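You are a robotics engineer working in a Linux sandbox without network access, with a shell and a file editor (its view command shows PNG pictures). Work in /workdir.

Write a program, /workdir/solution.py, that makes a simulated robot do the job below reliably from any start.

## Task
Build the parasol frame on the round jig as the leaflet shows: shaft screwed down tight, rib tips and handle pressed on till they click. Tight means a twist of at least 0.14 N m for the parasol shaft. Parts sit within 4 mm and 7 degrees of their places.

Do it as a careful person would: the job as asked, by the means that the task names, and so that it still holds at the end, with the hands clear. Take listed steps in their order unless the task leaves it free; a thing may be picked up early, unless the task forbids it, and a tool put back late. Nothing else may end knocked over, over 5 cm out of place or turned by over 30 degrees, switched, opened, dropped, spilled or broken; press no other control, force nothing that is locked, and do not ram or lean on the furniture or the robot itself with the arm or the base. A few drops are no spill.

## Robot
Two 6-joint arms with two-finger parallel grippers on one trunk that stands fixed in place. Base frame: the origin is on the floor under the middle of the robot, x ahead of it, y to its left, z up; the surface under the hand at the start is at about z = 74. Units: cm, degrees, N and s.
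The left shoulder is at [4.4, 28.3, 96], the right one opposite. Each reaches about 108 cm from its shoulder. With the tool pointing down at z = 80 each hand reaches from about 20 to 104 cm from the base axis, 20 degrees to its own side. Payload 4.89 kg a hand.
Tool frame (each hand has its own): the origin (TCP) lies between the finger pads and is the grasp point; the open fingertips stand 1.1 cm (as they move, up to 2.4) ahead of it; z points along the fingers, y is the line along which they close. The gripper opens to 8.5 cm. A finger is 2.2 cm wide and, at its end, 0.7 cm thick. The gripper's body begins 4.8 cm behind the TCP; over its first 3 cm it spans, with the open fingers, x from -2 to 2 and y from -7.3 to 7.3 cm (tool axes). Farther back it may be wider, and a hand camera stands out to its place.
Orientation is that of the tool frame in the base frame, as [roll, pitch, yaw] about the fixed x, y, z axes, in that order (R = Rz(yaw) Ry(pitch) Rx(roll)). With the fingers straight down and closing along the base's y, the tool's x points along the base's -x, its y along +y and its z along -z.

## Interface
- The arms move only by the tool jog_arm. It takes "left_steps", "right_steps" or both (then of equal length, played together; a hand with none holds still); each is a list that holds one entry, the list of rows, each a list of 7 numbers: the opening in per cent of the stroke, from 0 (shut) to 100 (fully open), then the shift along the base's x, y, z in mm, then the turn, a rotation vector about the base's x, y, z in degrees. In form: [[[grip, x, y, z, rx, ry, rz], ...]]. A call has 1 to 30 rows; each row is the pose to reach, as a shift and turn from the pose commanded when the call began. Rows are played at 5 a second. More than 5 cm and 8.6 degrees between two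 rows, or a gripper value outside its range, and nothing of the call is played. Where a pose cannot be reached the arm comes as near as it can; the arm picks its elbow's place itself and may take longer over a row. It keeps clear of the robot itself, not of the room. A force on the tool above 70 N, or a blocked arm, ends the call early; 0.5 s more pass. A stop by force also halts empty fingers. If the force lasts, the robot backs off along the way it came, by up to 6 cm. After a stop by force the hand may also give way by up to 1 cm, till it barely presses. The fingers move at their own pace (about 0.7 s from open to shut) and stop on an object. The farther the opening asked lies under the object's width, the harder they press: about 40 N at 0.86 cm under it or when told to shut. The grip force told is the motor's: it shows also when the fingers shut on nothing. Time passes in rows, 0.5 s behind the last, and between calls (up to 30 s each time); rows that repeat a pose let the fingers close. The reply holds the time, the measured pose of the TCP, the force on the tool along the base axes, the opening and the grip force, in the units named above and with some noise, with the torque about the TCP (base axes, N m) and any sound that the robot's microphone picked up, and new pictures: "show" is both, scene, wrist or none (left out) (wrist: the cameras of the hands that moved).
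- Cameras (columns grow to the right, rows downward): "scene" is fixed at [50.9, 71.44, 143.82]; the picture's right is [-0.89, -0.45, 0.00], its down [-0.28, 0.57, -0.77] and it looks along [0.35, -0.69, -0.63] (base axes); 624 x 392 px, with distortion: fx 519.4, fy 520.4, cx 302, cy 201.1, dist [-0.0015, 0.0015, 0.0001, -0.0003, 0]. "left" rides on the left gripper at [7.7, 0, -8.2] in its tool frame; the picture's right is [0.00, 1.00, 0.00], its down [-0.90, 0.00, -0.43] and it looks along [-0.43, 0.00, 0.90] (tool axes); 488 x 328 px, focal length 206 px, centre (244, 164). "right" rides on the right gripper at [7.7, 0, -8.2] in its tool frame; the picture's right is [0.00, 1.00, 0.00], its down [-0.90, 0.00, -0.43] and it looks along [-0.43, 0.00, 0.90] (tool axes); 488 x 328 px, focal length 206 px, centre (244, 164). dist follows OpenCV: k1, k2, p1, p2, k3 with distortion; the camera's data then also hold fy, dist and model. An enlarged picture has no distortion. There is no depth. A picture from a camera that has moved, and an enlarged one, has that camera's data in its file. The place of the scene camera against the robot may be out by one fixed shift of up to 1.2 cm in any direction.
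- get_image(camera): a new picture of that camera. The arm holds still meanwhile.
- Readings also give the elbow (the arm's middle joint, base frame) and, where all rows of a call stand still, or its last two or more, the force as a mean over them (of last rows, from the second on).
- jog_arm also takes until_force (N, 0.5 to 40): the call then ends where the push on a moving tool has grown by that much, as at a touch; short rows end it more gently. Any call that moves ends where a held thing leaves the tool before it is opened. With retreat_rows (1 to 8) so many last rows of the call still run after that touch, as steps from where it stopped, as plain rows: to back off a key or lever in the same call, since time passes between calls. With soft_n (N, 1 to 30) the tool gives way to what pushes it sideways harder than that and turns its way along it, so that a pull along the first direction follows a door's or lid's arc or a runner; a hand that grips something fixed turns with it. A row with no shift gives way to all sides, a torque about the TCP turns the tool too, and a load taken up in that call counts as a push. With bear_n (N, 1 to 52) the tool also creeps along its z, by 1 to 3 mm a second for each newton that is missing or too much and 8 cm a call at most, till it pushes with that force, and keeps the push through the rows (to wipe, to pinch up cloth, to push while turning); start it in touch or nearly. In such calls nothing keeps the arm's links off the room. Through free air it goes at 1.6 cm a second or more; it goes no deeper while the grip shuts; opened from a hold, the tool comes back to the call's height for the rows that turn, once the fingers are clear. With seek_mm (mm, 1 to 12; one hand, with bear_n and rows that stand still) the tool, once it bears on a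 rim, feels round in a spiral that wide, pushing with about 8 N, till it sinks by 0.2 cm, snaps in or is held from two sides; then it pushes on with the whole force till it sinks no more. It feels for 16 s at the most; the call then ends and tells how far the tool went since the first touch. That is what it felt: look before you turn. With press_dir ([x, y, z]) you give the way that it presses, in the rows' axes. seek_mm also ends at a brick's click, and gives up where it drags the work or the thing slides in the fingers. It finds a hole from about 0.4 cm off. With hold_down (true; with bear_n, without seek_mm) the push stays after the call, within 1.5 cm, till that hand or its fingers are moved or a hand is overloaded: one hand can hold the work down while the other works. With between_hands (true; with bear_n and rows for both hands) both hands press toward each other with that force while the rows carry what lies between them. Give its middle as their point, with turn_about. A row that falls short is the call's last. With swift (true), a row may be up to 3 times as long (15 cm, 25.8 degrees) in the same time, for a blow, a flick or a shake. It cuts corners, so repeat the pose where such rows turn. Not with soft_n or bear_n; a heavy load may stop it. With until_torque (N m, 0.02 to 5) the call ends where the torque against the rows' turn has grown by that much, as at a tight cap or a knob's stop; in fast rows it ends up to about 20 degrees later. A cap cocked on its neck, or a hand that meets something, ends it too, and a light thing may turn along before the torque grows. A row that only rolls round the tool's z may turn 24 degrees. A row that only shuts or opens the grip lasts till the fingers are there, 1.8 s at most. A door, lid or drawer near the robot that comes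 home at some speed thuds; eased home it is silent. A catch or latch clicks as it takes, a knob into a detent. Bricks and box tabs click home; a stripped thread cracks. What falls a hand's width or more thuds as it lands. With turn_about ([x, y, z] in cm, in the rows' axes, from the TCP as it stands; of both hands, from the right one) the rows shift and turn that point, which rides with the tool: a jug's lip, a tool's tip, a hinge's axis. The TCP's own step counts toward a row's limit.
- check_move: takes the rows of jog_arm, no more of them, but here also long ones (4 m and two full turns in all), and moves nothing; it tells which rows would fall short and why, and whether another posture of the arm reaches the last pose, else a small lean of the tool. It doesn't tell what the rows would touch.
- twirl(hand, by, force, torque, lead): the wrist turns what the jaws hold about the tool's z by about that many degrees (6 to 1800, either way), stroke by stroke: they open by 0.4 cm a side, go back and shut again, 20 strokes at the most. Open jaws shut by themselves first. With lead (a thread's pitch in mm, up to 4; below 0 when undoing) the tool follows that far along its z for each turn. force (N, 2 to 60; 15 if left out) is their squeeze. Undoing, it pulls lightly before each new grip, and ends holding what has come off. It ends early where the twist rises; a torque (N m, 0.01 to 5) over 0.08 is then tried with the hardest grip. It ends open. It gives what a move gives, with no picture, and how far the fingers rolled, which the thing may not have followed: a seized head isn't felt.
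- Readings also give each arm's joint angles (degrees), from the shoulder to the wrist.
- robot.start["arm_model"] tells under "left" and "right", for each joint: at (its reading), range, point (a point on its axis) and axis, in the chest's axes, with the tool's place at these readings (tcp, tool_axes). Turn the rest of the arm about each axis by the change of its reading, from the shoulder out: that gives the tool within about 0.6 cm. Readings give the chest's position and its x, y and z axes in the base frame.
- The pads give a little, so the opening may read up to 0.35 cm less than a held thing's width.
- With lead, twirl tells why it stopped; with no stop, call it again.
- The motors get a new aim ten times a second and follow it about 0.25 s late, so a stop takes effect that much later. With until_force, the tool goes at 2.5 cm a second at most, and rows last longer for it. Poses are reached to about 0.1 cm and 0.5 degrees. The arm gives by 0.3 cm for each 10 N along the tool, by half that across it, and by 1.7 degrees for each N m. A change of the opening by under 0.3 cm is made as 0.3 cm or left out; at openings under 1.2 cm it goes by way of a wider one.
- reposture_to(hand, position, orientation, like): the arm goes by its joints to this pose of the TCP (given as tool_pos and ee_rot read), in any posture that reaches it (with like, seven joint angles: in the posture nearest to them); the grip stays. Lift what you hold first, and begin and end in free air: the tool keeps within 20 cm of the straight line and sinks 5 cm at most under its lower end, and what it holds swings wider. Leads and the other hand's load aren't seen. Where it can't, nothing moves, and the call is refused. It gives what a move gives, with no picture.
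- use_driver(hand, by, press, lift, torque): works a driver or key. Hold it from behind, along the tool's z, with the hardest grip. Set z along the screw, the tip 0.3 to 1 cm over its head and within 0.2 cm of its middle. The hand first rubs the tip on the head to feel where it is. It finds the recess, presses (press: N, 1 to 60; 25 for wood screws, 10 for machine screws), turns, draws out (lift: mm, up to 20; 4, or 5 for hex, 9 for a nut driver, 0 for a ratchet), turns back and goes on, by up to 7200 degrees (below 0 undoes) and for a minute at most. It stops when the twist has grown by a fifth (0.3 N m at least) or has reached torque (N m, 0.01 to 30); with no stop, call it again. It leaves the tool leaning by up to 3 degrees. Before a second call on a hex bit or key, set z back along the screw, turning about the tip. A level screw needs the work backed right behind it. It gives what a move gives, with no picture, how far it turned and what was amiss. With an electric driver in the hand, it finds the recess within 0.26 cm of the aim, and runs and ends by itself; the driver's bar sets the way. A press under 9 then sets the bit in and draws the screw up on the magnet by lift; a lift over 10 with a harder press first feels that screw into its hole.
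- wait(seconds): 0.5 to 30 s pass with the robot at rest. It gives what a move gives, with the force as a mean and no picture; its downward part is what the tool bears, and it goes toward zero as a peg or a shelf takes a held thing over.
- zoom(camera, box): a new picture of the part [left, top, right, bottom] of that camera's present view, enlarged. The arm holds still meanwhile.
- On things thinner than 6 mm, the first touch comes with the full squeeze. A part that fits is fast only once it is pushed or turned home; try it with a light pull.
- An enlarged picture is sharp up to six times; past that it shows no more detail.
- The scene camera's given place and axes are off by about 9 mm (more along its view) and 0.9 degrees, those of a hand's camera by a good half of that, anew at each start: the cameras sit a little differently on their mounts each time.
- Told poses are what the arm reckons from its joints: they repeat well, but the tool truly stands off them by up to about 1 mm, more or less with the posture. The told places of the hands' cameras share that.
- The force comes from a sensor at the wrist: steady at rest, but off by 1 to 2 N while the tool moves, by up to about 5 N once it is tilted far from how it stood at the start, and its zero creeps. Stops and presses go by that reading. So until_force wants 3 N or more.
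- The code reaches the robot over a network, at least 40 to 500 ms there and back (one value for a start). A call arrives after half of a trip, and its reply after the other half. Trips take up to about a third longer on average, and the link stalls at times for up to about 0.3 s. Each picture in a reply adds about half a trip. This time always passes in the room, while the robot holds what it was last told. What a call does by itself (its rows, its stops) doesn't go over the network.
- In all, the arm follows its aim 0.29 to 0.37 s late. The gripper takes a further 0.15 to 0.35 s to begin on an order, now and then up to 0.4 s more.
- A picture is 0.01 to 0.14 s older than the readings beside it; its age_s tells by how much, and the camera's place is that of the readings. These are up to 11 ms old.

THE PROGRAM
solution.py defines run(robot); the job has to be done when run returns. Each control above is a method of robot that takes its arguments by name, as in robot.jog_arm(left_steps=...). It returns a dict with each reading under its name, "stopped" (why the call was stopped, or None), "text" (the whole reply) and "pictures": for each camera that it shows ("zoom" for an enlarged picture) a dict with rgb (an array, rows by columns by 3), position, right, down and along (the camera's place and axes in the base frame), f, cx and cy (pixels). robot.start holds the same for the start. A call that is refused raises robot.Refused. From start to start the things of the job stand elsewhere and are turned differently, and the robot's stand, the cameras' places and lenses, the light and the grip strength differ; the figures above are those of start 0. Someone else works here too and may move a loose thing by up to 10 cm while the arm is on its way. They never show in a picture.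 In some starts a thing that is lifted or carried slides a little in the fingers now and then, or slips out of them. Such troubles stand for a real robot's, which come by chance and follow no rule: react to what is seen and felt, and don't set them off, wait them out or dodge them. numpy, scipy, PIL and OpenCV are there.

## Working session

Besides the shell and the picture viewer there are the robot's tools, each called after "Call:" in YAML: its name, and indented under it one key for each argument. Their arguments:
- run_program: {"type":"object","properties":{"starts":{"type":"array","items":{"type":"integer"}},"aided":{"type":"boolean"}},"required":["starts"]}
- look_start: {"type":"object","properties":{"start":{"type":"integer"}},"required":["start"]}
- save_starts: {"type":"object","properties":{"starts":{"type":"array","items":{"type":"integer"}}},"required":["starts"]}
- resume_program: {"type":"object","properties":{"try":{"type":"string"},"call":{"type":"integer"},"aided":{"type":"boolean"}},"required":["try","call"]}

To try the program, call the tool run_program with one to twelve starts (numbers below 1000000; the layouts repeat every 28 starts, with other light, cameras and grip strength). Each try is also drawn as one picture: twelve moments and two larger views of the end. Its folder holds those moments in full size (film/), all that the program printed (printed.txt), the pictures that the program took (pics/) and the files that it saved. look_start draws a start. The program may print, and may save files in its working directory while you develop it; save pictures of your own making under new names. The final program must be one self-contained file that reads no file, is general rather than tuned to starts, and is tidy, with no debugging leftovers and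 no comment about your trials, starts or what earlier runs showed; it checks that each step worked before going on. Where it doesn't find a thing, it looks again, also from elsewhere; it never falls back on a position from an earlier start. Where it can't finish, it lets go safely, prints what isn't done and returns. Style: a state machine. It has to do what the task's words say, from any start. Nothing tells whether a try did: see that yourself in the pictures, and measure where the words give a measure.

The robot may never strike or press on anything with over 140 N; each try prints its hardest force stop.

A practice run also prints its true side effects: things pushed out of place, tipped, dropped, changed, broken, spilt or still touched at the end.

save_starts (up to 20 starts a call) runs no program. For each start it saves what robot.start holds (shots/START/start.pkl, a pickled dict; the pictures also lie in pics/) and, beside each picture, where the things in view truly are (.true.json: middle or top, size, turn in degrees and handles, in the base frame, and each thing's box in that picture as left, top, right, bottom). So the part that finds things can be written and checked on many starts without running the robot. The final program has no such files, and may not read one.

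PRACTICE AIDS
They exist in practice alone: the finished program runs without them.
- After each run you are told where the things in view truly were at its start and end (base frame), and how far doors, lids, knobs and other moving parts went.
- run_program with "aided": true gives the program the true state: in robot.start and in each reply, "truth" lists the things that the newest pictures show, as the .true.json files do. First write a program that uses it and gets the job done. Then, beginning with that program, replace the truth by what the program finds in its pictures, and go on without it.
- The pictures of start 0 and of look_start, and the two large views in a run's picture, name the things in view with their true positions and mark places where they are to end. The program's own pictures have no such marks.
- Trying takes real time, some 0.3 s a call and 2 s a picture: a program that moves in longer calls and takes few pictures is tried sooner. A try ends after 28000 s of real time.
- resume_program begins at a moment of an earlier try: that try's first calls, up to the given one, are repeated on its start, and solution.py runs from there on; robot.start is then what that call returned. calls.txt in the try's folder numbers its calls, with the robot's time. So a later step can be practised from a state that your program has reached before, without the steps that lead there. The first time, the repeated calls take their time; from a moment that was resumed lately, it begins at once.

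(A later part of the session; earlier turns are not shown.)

```bash
cd /workdir && cat src/k_job.py
```

```text
# ---------------------------------------------------------------- the job

MOST_STEPS = 600
SETBACKS_PER_PART = 8
MEETING_X = 77.0


class State(Enum):
    ORIENT = auto()
    SURVEY = auto()
    MAKE_ROOM = auto()
    PLAN = auto()
    PICK = auto()
    SET_DOWN = auto()
    OFFER = auto()
    HOVER = auto()
    INSERT = auto()
    PRESS = auto()
    CHECK = auto()
    SCREW = auto()
    TURN = auto()
    CLEAR = auto()
    NUDGE = auto()
    RECOVER = auto()
    INSPECT = auto()
    FINISH = auto()


class Job:
    """The state machine: each state is a method that does one step and returns the next state."""

    def __init__(self, robot):
        self.cell = Cell(robot)
        self.jig = Seat(JIG)
        self.crown = Seat(CROWN, self.jig, FORKS[0] @ shift(z=1.6), 1.8, swivel=2, seek=0.4)
        self.ribs = [Seat(RIB, self.jig, fork @ shift(RIB_PIN[0] + 0.1, 0, RIB_PIN[1]), 1.2, spacing=(0.1, 0.055, 0))
                     for fork in FORKS]
        self.shaft = Seat(SHAFT, self.crown, shift(z=4.3), 1.3, short=0.45)
        self.steps = [[self.crown], self.ribs, [Seat(KEEPER, self.crown, shift(z=3.4), 2.2)], [self.shaft],
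                      [Seat(RUNNER, self.shaft, shift(z=4), 11)],
                      [Seat(HANDLE, self.shaft, shift(z=12.6), 2.4, short=0.3, push=60)],
                      [Seat(TIP, rib, RIB_END, SPIGOT, short=0.72, push=35) for rib in self.ribs]]
        self.roomy, self.tight, self.setbacks = False, False, 0
        self.viewpoints = []
        self.leg = self.part = self.lost_at = None

    def run(self):
        state = State.ORIENT
        for _ in range(MOST_STEPS):
            if state is State.FINISH:
                break
            try:
                state = getattr(self, state.name.lower())()
            except (Trouble, self.cell.robot.Refused) as trouble:
                print(f"{state.name}: {trouble}")
                self.setbacks += 1
                state = State.RECOVER if self.setbacks < SETBACKS_PER_PART else State.FINISH
        self.finish()

    @property
    def fitted(self):
        return [seat.part for step in self.steps for seat in step if seat.part]

    @property
    def empty_seats(self):
        """The empty seats of the first unfinished step, the farthest first."""
        seats = next((empty for step in self.steps if (empty := [seat for seat in step if not seat.part])), [])
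        return sorted(seats, key=lambda seat: -apply(seat.pose, seat.kind.middle)[0])

    @property
    def loose(self):
        """The parts for the empty seats."""
        kinds = {seat.kind for seat in self.empty_seats}
        return [thing for thing in self.cell.things if thing.kind in kinds and thing not in self.fitted]

    def orient(self):
        self.jig.part = orient(self.cell, min(3 * self.setbacks, 8))
        return State.SURVEY

    def survey(self):
        self.viewpoints = survey(self.cell, self.jig.part, self.fitted, self.viewpoints, self.empty_seats, self.lost_at)
        for rib in self.ribs:
            if rib.part and rib.part not in self.cell.things:
                self.part, rib.part = rib.part, None
        for seat, part in itertools.product(self.empty_seats, self.loose):
            if seat.holds(part.pose, self.cell.clicks):
                self.accept(seat, part)
        if self.roomy:
            return State.PLAN
        for kind, count in INVENTORY.items():
            if sum(thing.kind is kind for thing in self.cell.things) < count and self.setbacks < 3:
                raise Trouble(f"a {kind.name} is not in sight")
        return State.MAKE_ROOM

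    def accept(self, seat, part):
        part.pose = seat.pose @ turn(Z, heading((inv(seat.pose) @ part.pose)[:3, 0]))
        seat.part, self.setbacks = part, 0

    def make_room(self):
        """The leaflet may stand so close that the far rib tips cannot be put on; it is then slid back a little."""
        ends = [self.jig.part.pose @ rib.offset @ RIB_END @ shift(z=SPIGOT) for rib in self.ribs]
        tips = np.vstack([carried(TIP, end) for end in ends])
        self.roomy = True
        for leaflet in (thing for thing in self.cell.things if thing.kind is LEAFLET):
            if gaps(leaflet.solids, tips[:, :3], tips[:, 3]).min() < 1.6 and push_back(self.cell, leaflet):
                return State.SURVEY
        return State.PLAN

    def whereabouts(self, part):
        ways = [seat.place.way_out for seat in self.empty_seats if seat.guides(part.pose)]
        ways += [PASSING_WAY for arm in self.cell.arms if arm.load is part]
        return Place(part.pose, ways[0] if ways else free_way(self.cell, part), part)

    def plan(self):
        """Chooses the next part, and the arm and grasp for its next leg. Parts that lie on others go first."""
        cell = self.cell
        if self.shaft.part and not self.tight:
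            return State.SCREW
        if not self.empty_seats:
            return State.FINISH
        kind, starts, goals = self.empty_seats[0].kind, [], [seat.place for seat in self.empty_seats]
        if not cell.holder:
            if len(self.loose) < (len(goals) if self.setbacks < 2 else 1):
                raise Trouble(f"a {kind.name} is not in sight")
            strays = [part for part in self.loose if part.stray]
            starts = [self.whereabouts(part) for part in strays[:1] or self.loose]
        if cell.holder and self.part.kind is not kind:
            self.plan_rest()
        elif kind is not RIB:
            between = stopovers(cell, starts[0].owner if starts else self.part)
            legs = (Planner(cell, kind, starts, between, [goal]).first_leg for goal in goals)
            self.leg = next(filter(None, legs), None)
        elif starts:
            self.leg = self.plan_rib(starts, goals)
        else:
            self.leg = Planner(cell, RIB, [], [], goals).first_leg
            if self.leg is None:
                return State.OFFER
        if self.leg:
            return self.delivery() if cell.holder else State.PICK
        if starts and not plan_lift(cell, starts):
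            self.part = starts[0].owner
            return State.CLEAR
        if starts and kind is TIP and origin(goals[0].pose)[0] > self.jig.part.middle[0] + 5:
            return State.TURN
        raise Trouble(f"no grasp brings the {kind.name} to its place")

    def plan_rib(self, starts, goals):
        """A hard seat may be reached by way of an easy one. A rib that reaches none is lifted to be passed on."""
        cell = self.cell
        start, goal = hardest_pair(cell, starts, goals)
        between = [place._replace(cost=ELBOW_ROOM - room_left(place, starts, start)) for place in goals]
        spares = [Place(rib.part.pose, owner=rib.part) for rib in self.ribs if rib.part and not start.owner.stray]
        spares = [spare._replace(cost=2 * Planner(cell, RIB, [start], [], [spare]).cost) for spare in spares]
        return Planner(cell, RIB, [start] + spares, between, [goal]).first_leg or plan_lift(cell, [start])

    def replan(self):
        self.setbacks += 0.25
        return State.PLAN if self.setbacks < SETBACKS_PER_PART else State.FINISH

    def delivery(self):
        owner = self.leg.end.owner
        return State.SET_DOWN if owner is None else State.HOVER if isinstance(owner, Seat) else State.OFFER

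    def pick(self):
        """Looks at the part once more from close by, takes it and lifts it."""
        arm, grasp, start, _ = self.leg
        self.part = part = start.owner
        arm.other.park()
        arm.opening = grasp.station.width + PLAY
        arm.travel(start.pose @ grasp.pose @ shift(z=-APPROACH))
        part.pose = start.pose
        if not arm.other.load:
            view = arm.picture(close_up(part, apply(start.pose, origin(grasp.station.pose)), 7))
            guess = match(part.kind, start.pose, RESTING, [view], self.cell.scenery(part), drift=0)
            if guess.support < 0.5:
                raise Trouble(f"the {part.kind.name} is not where it was seen")
            part.pose = guess.pose
            if not within(guess.pose @ grasp.pose, start.pose @ grasp.pose, 0.5, 8):
                return self.replan()
        take(arm, part, grasp, part.pose @ grasp.pose)
        part.stray = False
        for rib in self.ribs:
            rib.part = None if rib.part is part else rib.part
        if arm.other.load:
            let_go(arm.other)
        draw_out(arm, start.way_out)
        return self.delivery()

    def set_down(self):
        """Lowers the held part till it touches the table, and lets go."""
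        arm, _, _, end = self.leg
        arm.other.park()
        arm.travel(frame(end.way_out) @ end.pose @ inv(arm.hold))
        check_hold(arm)
        target = end.pose @ inv(arm.hold)
        if not arm.line(shift(z=0.6) @ target, step=0.45, until_force=TOUCH + 1):
            arm.line(shift(z=-0.6) @ target, step=0.08, until_force=TOUCH)
        check_hold(arm)
        self.part.pose[2, 3] = end.pose[2, 3]
        let_go(arm)
        return State.PLAN

    def offer(self):
        """Holds a rib out to the other hand, which can bring it to its seat."""
        arm = self.cell.holder
        _, y, level = origin(self.jig.part.pose)
        plan_offer(arm, [MEETING_X, y / 2, level + 14], [seat.place for seat in self.empty_seats])
        arm.other.park()
        arm.park()
        inspect_hold(arm)
        self.part.stray = True
        return self.replan()

    def hover(self):
        """Stops well above the seat with a long part, whose end sinks far if it slides, and looks at it there."""
        arm, _, _, end = self.leg
        planned = arm.hold
        above = frame(end.way_out + HOVER_HEIGHT * Z) @ end.pose @ inv(planned)
        arm.other.park()
        if self.part.kind.radius > HOVER_HEIGHT and not within(arm.pose, above, HOVER_HEIGHT + 1, 20):
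            if (way := arm.way_to(above)) is not None:
                arm.follow(way)
                inspect_hold(arm)
        return State.INSERT if same_hold(arm.hold, planned) else self.replan()

    def align(self, arm, seat, trust):
        """Measures, with both hand cameras, how the part sits in the fingers and how the things that take it stand."""
        part, is_rib = arm.load, arm.load.kind is RIB
        marks = list(dict.fromkeys(mark.part for mark in (self.jig, self.crown, seat.base) if mark.part))
        points = close_up(part, origin(part.pose), 9 if is_rib else 4)
        points = np.vstack([points - depth * seat.axis for depth in (0, 1.5, 0 if is_rib else 3.5)])
        own = arm.picture(points)
        ray = unit(points.mean(0) - origin(own.pose))
        avoid = [ray, 0.7 * np.cross(ray, arm.pose[:3, 1]), 0.6 * seat.axis, is_rib * part.pose[:3, 0]]
        arm_when_in = moved(frame(-seat.place.way_out), arm.solids)
        other = arm.other.watch(points, self.cell.scenery(part, *marks) + grown(arm.solids, 0.15), avoid, arm_when_in)
        measure_hold(arm, [own, other], marks, trust)

    def insert(self):
        """Brings the part before its seat and leads it in, trying a little aside if it catches."""
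        arm, _, _, end = self.leg
        seat = end.owner
        spin, planned = inv(seat.pose) @ seat.kind.spun_like(seat.pose, end.pose), arm.hold
        arm.other.park()
        arm.travel(frame(end.way_out) @ end.pose @ inv(arm.hold))
        for attempt in range(7):
            check_hold(arm)
            if attempt % 3 == 0:
                self.align(arm, seat, 0.04 if attempt % 2 == 0 else -0.04)
                if not same_hold(arm.hold, planned):
                    return self.replan()
            target = seat.trial(attempt, int(self.setbacks)) @ spin @ inv(arm.hold)
            arm.settle(frame(end.way_out) @ target)
            self.cell.clicks = 0
            if feel_in(arm, seat, target):
                return State.PRESS if seat.push else State.CHECK
            draw_out(arm, end.way_out - seat.height(self.part.pose) * seat.axis)
        self.cell.mishaps.append(target)
        raise Trouble(f"the {seat.kind.name} does not go in")

    def look(self):
        """Views of the part from where both hands are."""
        points = close_up(self.part, origin(self.part.pose), 15)
        return [arm.picture(points) for arm in self.cell.arms]

    def press(self):
        """Presses the part on. If no click is heard, it is let go only if it is seen to be home."""
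        arm, _, _, end = self.leg
        outside = origin(arm.pose) + end.way_out
        press_home(arm, end.owner)
        if not self.cell.clicks:
            check_hold(arm)
            try:
                measure_hold(arm, self.look(), trust=0)
                if not end.owner.holds(self.part.pose, False):
                    raise Trouble(f"the {self.part.kind.name} has not clicked")
            except Trouble:
                draw_out(arm, outside - origin(arm.pose))
                raise
        return State.CHECK

    def check(self):
        """Lets go and sees that the part stays in its seat. After the last rib, all are looked over."""
        arm, seat, part = self.leg.arm, self.leg.end.owner, self.part
        let_go(arm)
        guess = Guess(part.kind, part.pose, (0.3, 0.3, 0.3, 1.5, 1.5, 1.5), around=self.cell.scenery(part))
        refine([guess], self.look(), 0.5, drift=0.08)
        if guess.support < 0.45 or not seat.holds(guess.pose, self.cell.clicks):
            raise Trouble(f"the {part.kind.name} is not seen in its place")
        part.pose = guess.pose
        self.accept(seat, part)
        return State.SURVEY if seat in self.ribs and all(rib.part for rib in self.ribs) else State.PLAN

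    def screw(self):
        run_down(self.cell, self.shaft.part)
        felt = tighten(self.cell, self.shaft.part)
        if felt < NEEDED_TWIST + 0.03:
            raise Trouble(f"the shaft took a twist of only {felt:.2f} N m")
        self.tight = True
        return State.PLAN

    def turn(self):
        """Brings a rib whose end is out of reach round to the side."""
        turn_frame(self.cell, self.shaft.part, [self.jig.part] + self.fitted)
        self.setbacks += 1
        return self.replan()

    def clear(self):
        """Has a loose part set aside if that is what keeps the hands from the next one."""
        others = [thing for thing in self.cell.things if thing.kind.stations and thing not in [self.part, *self.fitted]]
        others.sort(key=lambda other: norm(other.middle - self.part.middle))
        legs = (plan_aside(self.cell, self.whereabouts(other), self.whereabouts(self.part)) for other in others[:4])
        self.leg = next(filter(None, legs), None)
        if self.leg is None:
            return State.NUDGE
        self.setbacks += 0.25
        return State.PICK

    def nudge(self):
        """Pushes a part that the fingers cannot get round, and looks for it anew."""
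        if not push_free(self.cell, self.part):
            raise Trouble(f"no hand reaches the {self.part.kind.name}")
        self.setbacks += 0.5
        return State.RECOVER if self.setbacks < SETBACKS_PER_PART else State.FINISH

    def recover(self):
        """Gets the hands free. A part that is not held any more has fallen, and is looked for."""
        if self.part and self.part not in self.fitted:
            self.lost_at = self.part.middle
        for arm in self.cell.arms:
            arm.offer = None
            if arm.load and not arm.gripping:
                arm.load.pose = shift(z=self.cell.table[0][2] - arm.load.bottom) @ arm.load.pose
            if arm.gripping != bool(arm.load):
                arm.load = None
                arm.grip(arm.width + PLAY)
            back_off(arm)
        if self.cell.holder:
            return State.INSPECT
        return State.SURVEY if self.jig.part else State.ORIENT

    def inspect(self):
        """Finds how a part sits in the fingers after a setback. After several it is set down, to be taken anew."""
        if int(self.setbacks) == SETBACKS_PER_PART // 2 and self.plan_rest():
            return State.SET_DOWN
        inspect_hold(self.cell.holder)
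        return State.PLAN

    def plan_rest(self):
        """Plans a leg that brings the held part to the bare table."""
        self.leg = Planner(self.cell, self.part.kind, [], [], stopovers(self.cell, self.part)).first_leg
        return self.leg

    def put_away(self):
        """Sets down a part that is still held: on the bare table if it can, else on what is under it."""
        if arm := self.cell.holder:
            if self.plan_rest():
                return self.set_down()
            arm.line(shift(z=self.cell.table[0][2] - origin(arm.pose)[2]) @ arm.pose, step=0.45, until_force=TOUCH)
            let_go(arm)

    def finish(self):
        for step in (self.recover, self.put_away, self.cell.left.park, self.cell.right.park):
            try:
                step()
            except (Trouble, self.cell.robot.Refused) as trouble:
                print(trouble)
        missing = [seat.kind.name for step in self.steps for seat in step if not seat.part]
        missing += [] if self.tight else ["tightening the shaft"]
        print("Not done: " + ", ".join(missing) if missing else "The parasol frame is built.")


def run(robot):
    Job(robot).run()
```

```bash
cd /workdir && cat src/i_planning.py src/j_handling.py
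```

```text
# ---------------------------------------------------------------- choosing grips and stopovers

PLAY = 0.9
LIFT = 3.5
APPROACH = 4.2
ELBOW_ROOM = 6.0
HANDLING_COST = 2.5
PASSING_WAY = 0.3 * Z
ESCAPES = unit(np.vstack([Z, ring(1, 1, 12), ring(1, 0.3, 12)]))


class Grasp(NamedTuple):
    """The tool's pose in the part's frame."""
    pose: np.ndarray
    station: Station
    cost: float


class Place(NamedTuple):
    """Where a part can stay and the way it leaves from there; `owner` is the part that lies there, or the seat."""
    pose: np.ndarray
    way_out: np.ndarray = LIFT * Z
    owner: object = None
    cost: float = 0.0


class Leg(NamedTuple):
    """One arm takes a part from `start` to `end`, the places' poses being spun to suit the grasp."""
    arm: Arm
    grasp: Grasp
    start: Place
    end: Place


def grasp_pose(station, tilt, aside=0.0, depth=1.2):
    """The station lies `aside` from the pads' middle line and `depth` behind their ends."""
    return station.pose @ turn(Y, tilt) @ DOWN @ shift(-aside, 0, depth - fingertip(station.width))


@lru_cache(maxsize=None)
def grasps(kind):
    """All grasps in which only the pads touch the part."""
    found = []
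    for station in kind.stations:
        hand = balls(hand_solids(station.width)[4:])
        for tilt, (aside, depth, cost) in itertools.product(station.tilts, station.pad_points):
            pose = grasp_pose(station, tilt, aside, depth)
            if gaps(kind.solids, apply(pose, hand[:, :3]), hand[:, 3]).min() > 0.4:
                found.append(Grasp(pose, station, station.cost + cost))
    return found


def stopovers(cell, part, count=10):
    """Places on the bare table, well apart, where a part can be set down and taken anew."""
    kind, (near, far) = part.kind, cell.table
    spots = lattice(near + [6, 14, 0], far - [22, 14, 0], near[2], 2.0).reshape(-1, 3)
    loads = [arm.load for arm in cell.arms]
    solids = [solid for thing in cell.things if thing not in loads for solid in thing.solids]
    room = gaps(solids, spots + 0.5 * Z, 0, cap=15)
    costs = np.where(room > kind.radius + 2.5, np.maximum(8 - room, 0) / 5 + ramp(spots[:, 0] - near[0], 14, 4), np.inf)
    places = []
    while count and np.isfinite(costs.min()):
        best, count = np.argmin(costs + norm(spots - (near + far) / 2, axis=1) / 40), count - 1
        spot, cost = spots[best], costs[best] + norm(spots[best] - part.middle) / 25
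        places += [Place(frame(spot) @ rest, cost=cost) for rest in kind.rests(kind.leanings[0], ROUND)]
        places += [Place(frame(spot) @ rest, cost=cost + 0.5) for leaning in kind.leanings[1:]
                   for rest in kind.rests(leaning, 2 * ROUND)]
        costs[norm(spots - spot, axis=1) < 9] = np.inf
    return places


def free_way(cell, part):
    """How a loose part is lifted: straight up unless something is over it, else rather toward the robot."""
    body = carried(part.kind, part.pose)
    paths = np.multiply.outer(np.linspace(0.4, 1, 6), LIFT * ESCAPES)[:, :, None] + body[:, :3]
    rooms = gaps(cell.scenery(part), paths, body[:, 3], cap=0.6).min((0, 2))
    return LIFT * ESCAPES[np.argmax(rooms + ESCAPES @ [-0.05, 0, 0.3])]


def over_rails(cell):
    """The room just over the tray's small rails, between which the fingers would catch."""
    trays = [thing for thing in cell.things if thing.kind is TRAY]
    return [solid for tray in trays for solid in moved(shift(z=0.3), tray.solids[1:])]


class Planner:
    """Finds the cheapest chain of grasps and places that brings a part to a goal.

    Each way for an arm to hold the part at a place links that place with that arm's grasp. The links that matter
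    are checked for clearance till the cheapest chain has none left unchecked.
    """

    def __init__(self, cell, kind, starts, between, goals):
        self.cell, self.places, self.holder = cell, starts + between + goals, cell.holder
        self.grasps = list(grasps(kind))
        self.part = starts[0].owner if len(starts) == 1 else None
        if self.holder:
            self.part = self.holder.load
            self.grasps.append(Grasp(inv(self.holder.hold), self.holder.station, 0.0))
        index = np.arange(len(self.places))
        self.at_start = np.where(index < len(starts), 0, np.inf)
        self.at_goal = np.where(index >= len(starts + between), 0, np.inf)
        self.in_hand = np.full(2 * len(self.grasps), np.inf)
        if self.holder:
            self.in_hand[cell.arms.index(self.holder) - 2] = 0
        self.poses = np.reshape([place.pose for place in self.places], (-1, 1, 4, 4)) @ kind.spins
        self.grips = np.array([grasp.pose for grasp in self.grasps])
        self.widths, self.fees = np.transpose([(grasp.station.width, grasp.cost) for grasp in self.grasps])
        links = [self.links(place, side) for place in index for side, arm in enumerate(cell.arms) if arm.offer is None]
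        self.hand, self.place, self.spin, self.costs = map(np.concatenate, zip(*links, np.zeros((4, 0), int)))
        self.cost, self.first_leg = self.solve()

    def links(self, place, side):
        """The links of one place and one arm whose hand is above the table and within reach."""
        x, y, z, height = (self.poses[place, :, 2] @ self.grips).transpose(2, 0, 1)
        widths = self.widths[:, None]
        lowest = height + np.minimum(z * fingertip(widths) - 1.1 * np.abs(x) - (widths / 2 + 1) * np.abs(y), -9 * z - 4)
        grasp, spin = np.nonzero((lowest > self.cell.table[0][2] - 0.05) & (z < 0.4))
        tools = self.poses[place, spin] @ self.grips[grasp]
        costs = strain(inverse(self.cell.arms[side].sign, tools)) + (lean(tools) / 50) ** 2 + 2 * np.abs(tools[:, 2, 1])
        costs += HANDLING_COST + (self.fees[grasp] + self.places[place].cost) / 2
        for mishap in self.cell.mishaps:
            costs += 3 * (np.abs(tools - mishap)[:, :3] < [0.2, 0.2, 0.2, APPROACH + 1]).all((1, 2))
        keep = np.isfinite(costs)
        return 2 * grasp[keep] + side, np.full(keep.sum(), place), spin[keep], costs[keep]

    def spread(self, at_place, in_hand):
        """Cheapest costs from those given to every place and every arm's grasp."""
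        at_place, in_hand = at_place.copy(), in_hand.copy()
        for _ in range(4):
            np.minimum.at(in_hand, self.hand, at_place[self.place] + self.costs)
            np.minimum.at(at_place, self.place, in_hand[self.hand] + self.costs)
        return at_place, in_hand

    def check(self, links):
        """Adds the cost of coming and going to links; infinite where there is no room for it."""
        groups = {}
        for link in links:
            owner = self.places[self.place[link]].owner
            key = self.hand[link] % 2, self.widths[self.hand[link] // 2], owner if isinstance(owner, Thing) else None
            groups.setdefault(key, []).append(link)
        for (side, width, part), group in groups.items():
            arm = self.cell.arms[side]
            tools = self.poses[self.place[group], self.spin[group]] @ self.grips[self.hand[group] // 2]
            ways = np.array([self.places[place].way_out for place in self.place[group]])
            joints = inverse(arm.sign, np.stack([tools, tools @ shift(z=-APPROACH / 3), tools @ shift(z=-APPROACH),
                                                 frame(ways / 2) @ tools, frame(ways) @ tools]))
            room = np.where(np.ptp(joints, axis=0).max(1) < 50, 1.0, 0.0)
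            solids = self.cell.scenery(part, self.part) + over_rails(self.cell) + arm.other.parked
            opened = [(postures, width + PLAY) for postures in joints]
            for postures, *hand in [(joints[0], width), *opened, (joints[-1], width, throat(width))]:
                if (free := room > 0).any():
                    room[free] = np.minimum(room[free], arm.clearance(postures[free], solids, *hand))
            extra = np.maximum(1.2 - 2 * room, 0) + np.nan_to_num(strain(joints).max(0)) - strain(joints[0])
            self.costs[group] += np.where(room > 0, extra, np.inf)

    def solve(self):
        """The cost of the cheapest chain and its first leg."""
        checked, batch = np.zeros(len(self.costs), bool), 60
        while True:
            to_place, to_hand = self.spread(self.at_start, self.in_hand)
            from_place, from_hand = self.spread(self.at_goal, np.full(len(self.in_hand), np.inf))
            through = self.costs + np.minimum(to_place[self.place] + from_hand[self.hand],
                                              to_hand[self.hand] + from_place[self.place])
            if not np.isfinite(through).any():
                return np.inf, None
            unchecked = np.flatnonzero(~checked & np.isfinite(through))
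            if not (through[unchecked] < through.min() + 1e-6).any():
                break
            unchecked = unchecked[np.argsort(through[unchecked])]
            at_ends = np.isfinite(np.minimum(self.at_start, self.at_goal))[self.place[unchecked]]
            links = np.union1d(unchecked[:batch], unchecked[at_ends][:batch])
            self.check(links)
            checked[links], batch = True, min(batch * 3 // 2, 1000)
        take = None if self.holder else np.argmin(self.at_start[self.place] + self.costs + from_hand[self.hand])
        hand = self.in_hand.argmin() if self.holder else self.hand[take]
        give = np.argmin(np.where(self.hand == hand, self.costs + from_place[self.place], np.inf))
        start = None if self.holder else self.spun(take)
        return through.min(), Leg(self.cell.arms[hand % 2], self.grasps[hand // 2], start, self.spun(give))

    def spun(self, link):
        return self.places[self.place[link]]._replace(pose=self.poses[self.place[link], self.spin[link]])


def plan_lift(cell, starts):
    """A leg that just takes the part at one of the starts; None if no hand gets round any of them."""
    return Planner(cell, starts[0].owner.kind, starts, [], starts).first_leg


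def plan_aside(cell, start, wanted):
    """A leg that sets the part at a start down where it leaves the one at a wanted place free, if any does."""
    part = start.owner

    def frees(pose):
        part.pose = pose
        leg, part.pose = plan_lift(cell, [wanted]), start.pose
        return leg is not None

    places = [place for place in stopovers(cell, part) if norm(origin(place.pose - wanted.pose)) > 3 * ELBOW_ROOM]
    while places and frees(frame()):
        leg = Planner(cell, part.kind, [start], [], places).first_leg
        if leg is None or frees(leg.end.pose):
            return leg
        places = [place for place in places if norm(origin(place.pose - leg.end.pose)) > ELBOW_ROOM]
    return None


def room_left(goal, starts, taken):
    """How much of `ELBOW_ROOM` a rib at a goal would leave round the ribs at all starts but the taken one."""
    lifted = [shift(z=LIFT / 2) @ start.pose for start in starts if start is not taken]
    others = np.reshape([carried(RIB, pose) for pose in lifted], (-1, 4))
    return gaps(moved(goal.pose, RIB.solids), others[:, :3], others[:, 3], ELBOW_ROOM).min(initial=ELBOW_ROOM)


def hardest_pair(cell, starts, goals):
    """Shares out the ribs among their seats; of the pairs that leave the most room, tells the hardest to join."""
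    costs = np.array([[min(Planner(cell, RIB, [start], [], [goal]).cost, 50) for goal in goals] for start in starts])
    rated = [((room_left(goals[j], starts, starts[i]), costs[i, j]), starts[i], goals[j])
             for i, j in zip(*linear_sum_assignment(costs))]
    return max(rated, key=itemgetter(0))[1:]


def plan_offer(arm, centre, goals):
    """Sets where an arm holds out its rib near a centre for the other arm to take, if possible on to a goal."""
    tools = frame(centre) @ ATTITUDES @ frame(-apply(arm.hold, RIB.middle))
    joints = inverse(arm.sign, tools)
    costs = (strain(joints) + angle_between(tools[:, :3, 2], arm.sign * Y - 1.5 * Z) / 20
             + angle_between((tools @ arm.hold)[:, :3, 2], arm.sign * Y + 1.5 * Z) / 20)
    order = np.argsort(costs + arm.cell.random.random(len(costs)))[:min(np.isfinite(costs).sum(), 80)]
    best = np.inf, None
    for i in order[arm.room(joints[order], arm.cell.scenery(arm.load) + arm.other.parked) > TRAVEL_MARGIN][:25]:
        arm.offer = tools[i]
        start = Place(tools[i] @ arm.hold, PASSING_WAY, arm.load)
        planner = Planner(arm.cell, RIB, [start], [], goals + [start._replace(cost=40)])
        if planner.cost + costs[i] / 2 < best[0]:
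            best = planner.cost + costs[i] / 2, tools[i]
    arm.offer = best[1]
    if arm.offer is None:
        raise Trouble("the rib cannot be passed to the other hand")
# ---------------------------------------------------------------- handling parts

HOVER_HEIGHT = 4.0
THREAD_LEAD = 0.11
SEATED_TWIST = 0.08
NEEDED_TWIST = 0.14
AIMED_TWIST = 0.28
FRAME_LIFT = 2.6
LEAFLET_SHIFT = 2.8
NUDGE = 3.0


@dataclass(eq=False)
class Seat:
    """Where a part belongs: at `offset` in the frame of the part in the `base` seat.

    It meets the base `entry` before it is home, and a light push brings it to within `short` of home.
    A part that clicks is then pushed with `push` at the most. One that catches feels round as far as `seek`;
    it is tried again at places that lie `spacing` apart, and turned either way in steps of `swivel`.
    """
    kind: Kind
    base: object = None
    offset: np.ndarray = None
    entry: float = 0.0
    short: float = 0.0
    push: float = 0.0
    seek: float = 0.0
    spacing: tuple = (0.08, 0.08, 0)
    swivel: float = 0.0
    part: Thing = None

    @property
    def pose(self):
        return self.base.part.pose @ self.offset

    @property
    def axis(self):
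        return self.pose[:3, 2]

    @property
    def place(self):
        return Place(self.pose, (self.entry + 0.7) * self.axis, self)

    def trial(self, attempt, round_number):
        """The pose to aim for at an attempt; each round of attempts goes farther aside."""
        aside = spiral(attempt and attempt + 6 * (round_number % 3), self.spacing)
        return self.pose @ frame(aside) @ turn(Z, self.swivel * ((attempt + 1) // 2) * (-1) ** attempt)

    def height(self, pose):
        return (origin(pose) - origin(self.pose)) @ self.axis

    def guides(self, pose):
        """Whether a part in this pose is in the seat, if only part of the way."""
        return norm(origin(inv(self.pose) @ pose)[:2]) < 0.7 and -0.35 < self.height(pose) < self.entry

    def takes(self, pose, clicked):
        """Whether a part in this pose is in as far as a light push should bring it, and has not slipped past."""
        least = self.short - 0.6 if self.push and not clicked else -np.inf
        return least < self.height(pose) < max(self.short + 0.35, min(self.entry / 3, 0.8))

    def holds(self, pose, clicked):
        """Whether a part in this pose is home."""
        allowed = 0.35 + self.short if not self.push else 0.35 if clicked else self.short / 2
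        return self.guides(pose) and self.height(pose) < allowed and angle_between(pose[:3, 2], self.axis) < 7


def close_up(thing, centre, radius):
    """Some points of a thing, drawn in to within `radius` of a centre."""
    offsets = apply(thing.pose, thing.kind.points[::max(len(thing.kind.points) // 25, 1)]) - centre
    return centre + unit(offsets) * np.minimum(norm(offsets, axis=1, keepdims=True), radius)


def spiral(count, spacing):
    """The count-th of evenly spread points round the origin of the x-y plane."""
    return origin(turn(Z, 137.5 * count) @ shift(np.sqrt(count))) * spacing


def reach_in(arm, target):
    if arm.line(target, step=0.45, until_force=2 * TOUCH):
        raise Trouble(f"the {arm.side} hand met something before it was in place")
    arm.settle(target)


def take(arm, part, grasp, target):
    """Grips a part with the tool at `target`. Close above a surface, the fingers go down to it first."""
    width = grasp.station.width
    pads = balls(moved(target, hand_solids(width)[:2]))
    gap = gaps(arm.cell.scenery(part), pads[:, :3] - 0.45 * Z, pads[:, 3]).min() + 0.45
    if gap < 0.42:
        reach_in(arm, shift(z=0.45 - gap) @ target)
        arm.line(shift(z=-0.4 - gap) @ target, step=0.07, until_force=TOUCH)
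        growth = fingertip(width) - fingertip(width + PLAY)
        if growth > 0.05:
            arm.line(arm.pose @ shift(z=-growth))
    else:
        reach_in(arm, target)
    arm.grip(width - grasp.station.squeeze)
    if not (arm.gripping and -0.5 < arm.width - width < 0.25):
        found = arm.width
        arm.grip(width + PLAY)
        raise Trouble(f"the fingers closed to {found:.2f} cm on the {part.kind.name}, which is {width} cm wide")
    offset, rotation = difference(inv(arm.pose) @ target, frame())
    arm.load, arm.station = part, grasp.station
    arm.hold = frame(offset * [1, 0, 1]) @ turn(Y, rotation[1]) @ inv(grasp.pose)


def check_hold(arm):
    if not arm.gripping:
        raise Trouble(f"the {arm.load.kind.name} has left the fingers")


def same_hold(hold, other):
    return within(inv(hold), inv(other), 1.2, 7)


def draw_out(arm, way):
    stopped = arm.line(frame(way) @ arm.pose, step=0.5, until_force=5 * TOUCH)
    check_hold(arm)
    if stopped:
        name = arm.load.kind.name
        let_go(arm)
        raise Trouble(f"the {name} does not come free")


def let_go(arm):
    """Opens the fingers and draws them back."""
    arm.load = arm.offer = None
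    arm.grip(max(arm.width, arm.station.width) + PLAY)
    arm.line(arm.pose @ shift(z=-APPROACH), step=0.9)


def measure_hold(arm, views, marks=(), trust=0.04):
    """Finds how the part sits in the fingers and how the marks stand. A hold that has not changed gains by `trust`."""
    part, pivot = arm.load, arm.pose @ shift(z=1.5)

    def fit(pose, slack=SLID, credit=0.0, others=()):
        guesses = [Guess(part.kind, pose, slack, pivot, arm.cell.scenery(part))]
        for mark in others:
            kind = OUTER_RIB if mark.kind is RIB else mark.kind
            guesses.append(Guess(kind, mark.pose, kind.wobble, mark.pose, arm.cell.scenery(mark)))
        refine(guesses, views, 0.5, drift=0.1)
        return guesses[0].rating + credit - angle_between(pose[:3, 2], part.pose[:3, 2]) / 2500, guesses

    fits = [fit(part.pose, HELD_FAST, trust, marks), fit(part.pose, SLID, 0, marks)]
    poses = [part.pose @ about(part.kind.middle, turn(X, angle)) @ lookalike
             for angle in (0, 180) for lookalike in (frame(), *part.kind.lookalikes)]
    if fits[1][1][0].support < 0.7:
        poses += [pivot @ shift(x, 0, z) @ turn(Y, pitch) @ inv(pivot) @ part.pose
                  for x, z in ((0, 0), (-0.9, 0), (0.9, 0), (0, 0.9))
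                  for pitch in (-45, -32, -20, -10, 0, 10, 20, 32, 45)]
        poses += [part.pose @ shift(z=-sag) for sag in np.arange(0.8, part.kind.radius, 0.8)]
    fits.append(fit(max(map(fit, poses), key=itemgetter(0))[1][0].pose, SLID, -0.03, marks))
    held, *guesses = max(fits, key=itemgetter(0))[1]
    if held.support < 0.42:
        raise Trouble(f"the {part.kind.name} is not seen in the fingers")
    arm.hold = inv(arm.pose) @ part.kind.spun_like(held.pose, part.pose)
    for mark, guess in zip(marks, guesses):
        if mark.kind is not JIG and guess.support > 0.4:
            mark.pose = guess.pose
    part.pose = arm.pose @ arm.hold


def inspect_hold(arm):
    """Looks at the held part with both hand cameras, to find how it sits in the fingers."""
    part = arm.load
    check_hold(arm)
    points = close_up(part, part.middle, 10)
    points = np.vstack([points, points - 2 * Z])
    own = arm.picture(points)
    avoid = [unit(part.middle - origin(own.pose)), arm.pose[:3, 0], arm.pose[:3, 2]]
    measure_hold(arm, [own, arm.other.watch(points, arm.cell.scenery(part) + arm.solids, avoid)])


def feel_in(arm, seat, target):
    """Leads the held part into its seat, for which the tool is at `target`; tells whether it went in."""
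    for height in sorted({max(seat.entry - 1.5, 0), 0.8 * (seat.entry > 4), 0}, reverse=True):
        if arm.line(frame((height - 0.3) * seat.axis) @ target, step=0.12, until_force=TOUCH + 1):
            break
    if seat.seek and arm.gripping and not seat.takes(arm.load.pose, arm.cell.clicks):
        arm.jog([arm.pose] * 3, bear_n=2 * TOUCH, seek_mm=10 * seat.seek, press_dir=(-seat.axis).tolist())
    check_hold(arm)
    return seat.takes(arm.load.pose, arm.cell.clicks)


def press_home(arm, seat):
    """Pushes the held part on, a little at a time, till it has clicked and bears on its seat."""
    start, rest = arm.pose, arm.force
    push = depth = 0.0
    while push < (3 * TOUCH if arm.cell.clicks else seat.push) and depth < seat.short + 0.9:
        if arm.line(frame(-(depth + 0.15) * seat.axis) @ start):
            break
        push, depth = (arm.force - rest) @ seat.axis, (origin(start) - origin(arm.pose)) @ seat.axis
    for _ in range(3):
        if (push := (arm.force - rest) @ seat.axis) > TOUCH:
            arm.line(frame(0.018 * push * seat.axis) @ arm.pose)


def back_off(arm):
    """Draws the hand a little away from whatever it is close to."""
    solids = arm.cell.obstacles(arm)
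    if arm.room(arm.joints[None], solids)[0] > 0.6:
        return
    back = -arm.pose[:3, 2]
    ways = unit(np.vstack([back, back + Z, ESCAPES]))
    poses = frame(ways[:, None] * np.linspace(0.5, 3, 6)[:, None]) @ arm.pose
    rooms = np.array([arm.room(joints, solids) if np.isfinite(joints).all() else np.full(6, -np.inf)
                      for joints in inverse(arm.sign, poses)])
    merits = rooms.mean(1) + 10 * np.minimum(rooms.min(1), 0) + 3 * (np.arange(len(ways)) < 3)
    arm.line(poses[np.argmax(merits), -1], step=0.45, until_force=3 * TOUCH)


def plan_shove(arm, thing, point, way, distance):
    """The cost and the first and last tool pose of the best stroke that slides a thing along a way.

    The fingertips start just before a point of the thing, with their lowest corner at its height.
    """
    tips = apply(ATTITUDES, corners((-1.1, 1.1), (-0.9, 0.9), [0]))
    offsets = tips[..., 2].min(1, keepdims=True) * Z + ((tips @ way).max(1, keepdims=True) + 0.7) * way
    tools = frame(point - offsets) @ ATTITUDES @ shift(z=-fingertip(0))
    poses = [tools @ shift(z=-APPROACH)] + [frame(share * (distance + 0.7) * way) @ tools for share in (0, 0.5, 1)]
    joints = inverse(arm.sign, np.array(poses))
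    costs = strain(joints).max(0) + np.abs(lean(tools) - 30) / 20
    costs += np.abs(tools[:, :3, 1] @ way) - tools[:, :3, 2] @ way
    order = np.argsort(costs)[:min(np.isfinite(costs).sum(), 600)]
    solids = arm.cell.scenery(thing) + arm.other.parked
    for postures, more in zip(joints, (thing.solids, thing.solids, [], [])):
        if len(order):
            order = order[arm.clearance(postures[order], solids + more, 0) > 0.1]
    for i in order[:10]:
        lengths = np.arange(0, 2, 0.1)
        touching = arm.clearance(inverse(arm.sign, frame(np.outer(lengths, way)) @ tools[i]), thing.solids, 0) < 0
        last = frame((lengths[touching.argmax()] + distance) * way) @ tools[i]
        if touching.any() and strain(inverse(arm.sign, last)) < 6:
            return costs[i], tools[i], last
    return np.inf, None, None


def shove(cell, thing, strokes, distance, force):
    """Slides a thing with shut fingers, by the first of the strokes (point, way) that a hand can make, if any."""
    for point, way in strokes:
        plans = [(*plan_shove(arm, thing, point, way, distance), arm) for arm in cell.arms]
        cost, first, last, arm = min(plans, key=itemgetter(0))
        if np.isfinite(cost):
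            arm.other.park()
            arm.opening = 0
            arm.travel(first @ shift(z=-APPROACH))
            reach_in(arm, first)
            arm.line(last, step=0.25, until_force=force)
            arm.line(first)
            arm.line(first @ shift(z=-APPROACH))
            thing.pose = frame(distance * way) @ thing.pose
            return True
    return False


def push_back(cell, leaflet):
    """Slides the leaflet backward, with the fingertips low on its middle."""
    strokes = [(apply(leaflet.pose @ SHEET, [0, 0, height]), leaflet.pose[:3, 0]) for height in (2, 5.5)]
    return shove(cell, leaflet, strokes, LEAFLET_SHIFT, 4 * TOUCH)


def push_free(cell, part):
    """Slides a part a little toward where there is more room to take it."""
    body, solids, rated = carried(part.kind, part.pose), cell.scenery(part), []
    for way, (*centre, radius) in zip(ring(1, 0, 60), cell.random.choice(body[body[:, 3] > 0], 60)):
        path = body[:, :3] + 0.3 * Z + np.multiply.outer([0.5, 1], NUDGE * way)[:, None]
        blocked, goal = -gaps(solids, path, body[:, 3], cap=0).min(), part.middle + NUDGE * way
        room = gaps(solids, goal + np.outer([4, 8], Z), 0, cap=8).sum()
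        point = np.append((centre - radius * way)[:2], max(part.bottom + 0.17, centre[2] - 0.5))
        if goal[0] > cell.table[0][0] + 4:
            rated.append((8 * blocked + 2 * way[0] - room + norm(centre - part.middle) / 4, point, way))
    return shove(cell, part, [stroke for _, *stroke in sorted(rated, key=itemgetter(0))], NUDGE, 1.5 * TOUCH)


def begin_stroke(cell, shaft, station, least, span, lift=0.0):
    """Puts an open hand round a station of the shaft where it can turn it farthest clockwise, up to `span`.

    Returns the arm and the tool poses of that stroke.
    """
    angles, best = np.arange(360, -360, -6), (-np.inf, None, None)
    for arm, tilt in itertools.product(cell.arms, range(-70, 71, 10)):
        grasp = grasp_pose(station, tilt)
        body = balls(moved(grasp, hand_solids(station.width)[4:]))
        if gaps(SHAFT.solids, body[:, :3], body[:, 3]).min() < 0.7:
            continue
        tools = shaft.pose @ turn(Z, angles) @ grasp
        joints = inverse(arm.sign, np.stack([tools, tools @ shift(z=-APPROACH), shift(z=lift) @ tools]))
        costs = strain(joints).max(0)
        good = costs < 5
        if good.any():
            good[good] = arm.clearance(joints[:2, good], cell.scenery(shaft), station.width + 2 * PLAY).min(0) > 0.3
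        good[1:] &= np.abs(np.diff(joints[0], axis=0)).max(1) < 14
        for first in np.flatnonzero(good):
            count = np.argmin(np.r_[good[first:first + span // 6 + 1], False])
            merit = 50 * count / span - costs[first:first + count].mean() - abs(tilt) / 60
            if 6 * count > least and merit > best[0]:
                best = merit, arm, tools[first:first + count]
    if best[1] is None:
        raise Trouble("no hand has room to turn the shaft")
    _, arm, tools = best
    arm.other.park()
    arm.opening, arm.station = station.width + 2 * PLAY, station
    arm.travel(tools[0] @ shift(z=-APPROACH))
    reach_in(arm, tools[0])
    return arm, tools


def twist_felt(arm, shaft):
    """The torque on the tool about the shaft's axis in N m, as the mean of a few readings."""
    torques = []
    for _ in range(3):
        arm.cell.call("wait", seconds=0.5)
        torques.append(arm.reading("moment") + np.cross(origin(arm.pose) - origin(shaft.pose), arm.force) / 100)
    return np.mean(torques, 0) @ shaft.pose[:3, 2]


def ease_off(arm, shaft):
    """Opens the fingers round the shaft; returns the twist that this takes off it."""
    loaded = twist_felt(arm, shaft)
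    arm.grip(arm.station.width + 2 * PLAY)
    return loaded - twist_felt(arm, shaft)


def run_down(cell, shaft):
    """Screws the shaft down by its rod, which slips in the fingers before the thread can come to harm."""
    arm, tools = begin_stroke(cell, shaft, SHAFT.stations[-1], 30, 200)
    turns, firm_strokes = (len(tools) - 1) / 60, 0
    for _ in range(int(10 / turns)):
        arm.grip(0)
        arm.play(frame(np.outer(np.linspace(0, -THREAD_LEAD * turns, len(tools)), Z)) @ tools)
        firm_strokes = firm_strokes + 1 if ease_off(arm, shaft) > SEATED_TWIST else 0
        if firm_strokes == 2:
            return let_go(arm)
        arm.play(tools[::-1])
    raise Trouble("the shaft turns without seating")


def tighten(cell, shaft):
    """Turns the shaft on by its nut, in small steps; returns the twist that it took."""
    arm, tools = begin_stroke(cell, shaft, Station(shift(z=2.8), 2.0), 30, 60)
    tools = about(origin(shaft.pose), turn(shaft.pose[:3, 2], -np.arange(0, 6 * len(tools) - 5, 3))) @ tools[0]
    for _ in range(5):
        rest = twist_felt(arm, shaft)
        arm.grip(0)
        for step in range(1, len(tools)):
            arm.jog([tools[step]] * 3, tools[step - 1])
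            if twist_felt(arm, shaft) - rest > AIMED_TWIST:
                break
        felt = ease_off(arm, shaft)
        if felt > (NEEDED_TWIST + AIMED_TWIST) / 2:
            break
        arm.play(tools[step::-1])
    let_go(arm)
    return felt


def turn_frame(cell, shaft, things):
    """Lifts the frame by its shaft and sets it back one fork farther clockwise; the poses of `things` turn along."""
    arm, tools = begin_stroke(cell, shaft, Station(shift(z=9.2), 1.0), 60, 60, FRAME_LIFT)
    up = shift(z=FRAME_LIFT)
    arm.grip(0)
    arm.line(up @ tools[0], step=0.3)
    arm.play(up @ tools.repeat(2, axis=0))
    for thing in things:
        thing.pose = about(things[0].middle, turn(Z, -60)) @ thing.pose
    for attempt in range(15):
        target = frame(spiral(attempt, 0.08)) @ tools[-1]
        arm.settle(up @ target)
        arm.line(shift(z=-0.3) @ target, step=0.12, until_force=TOUCH + 2)
        if origin(arm.pose)[2] < origin(target)[2] + 0.7:
            return let_go(arm)
    raise Trouble("the frame does not go back into the jig")
```

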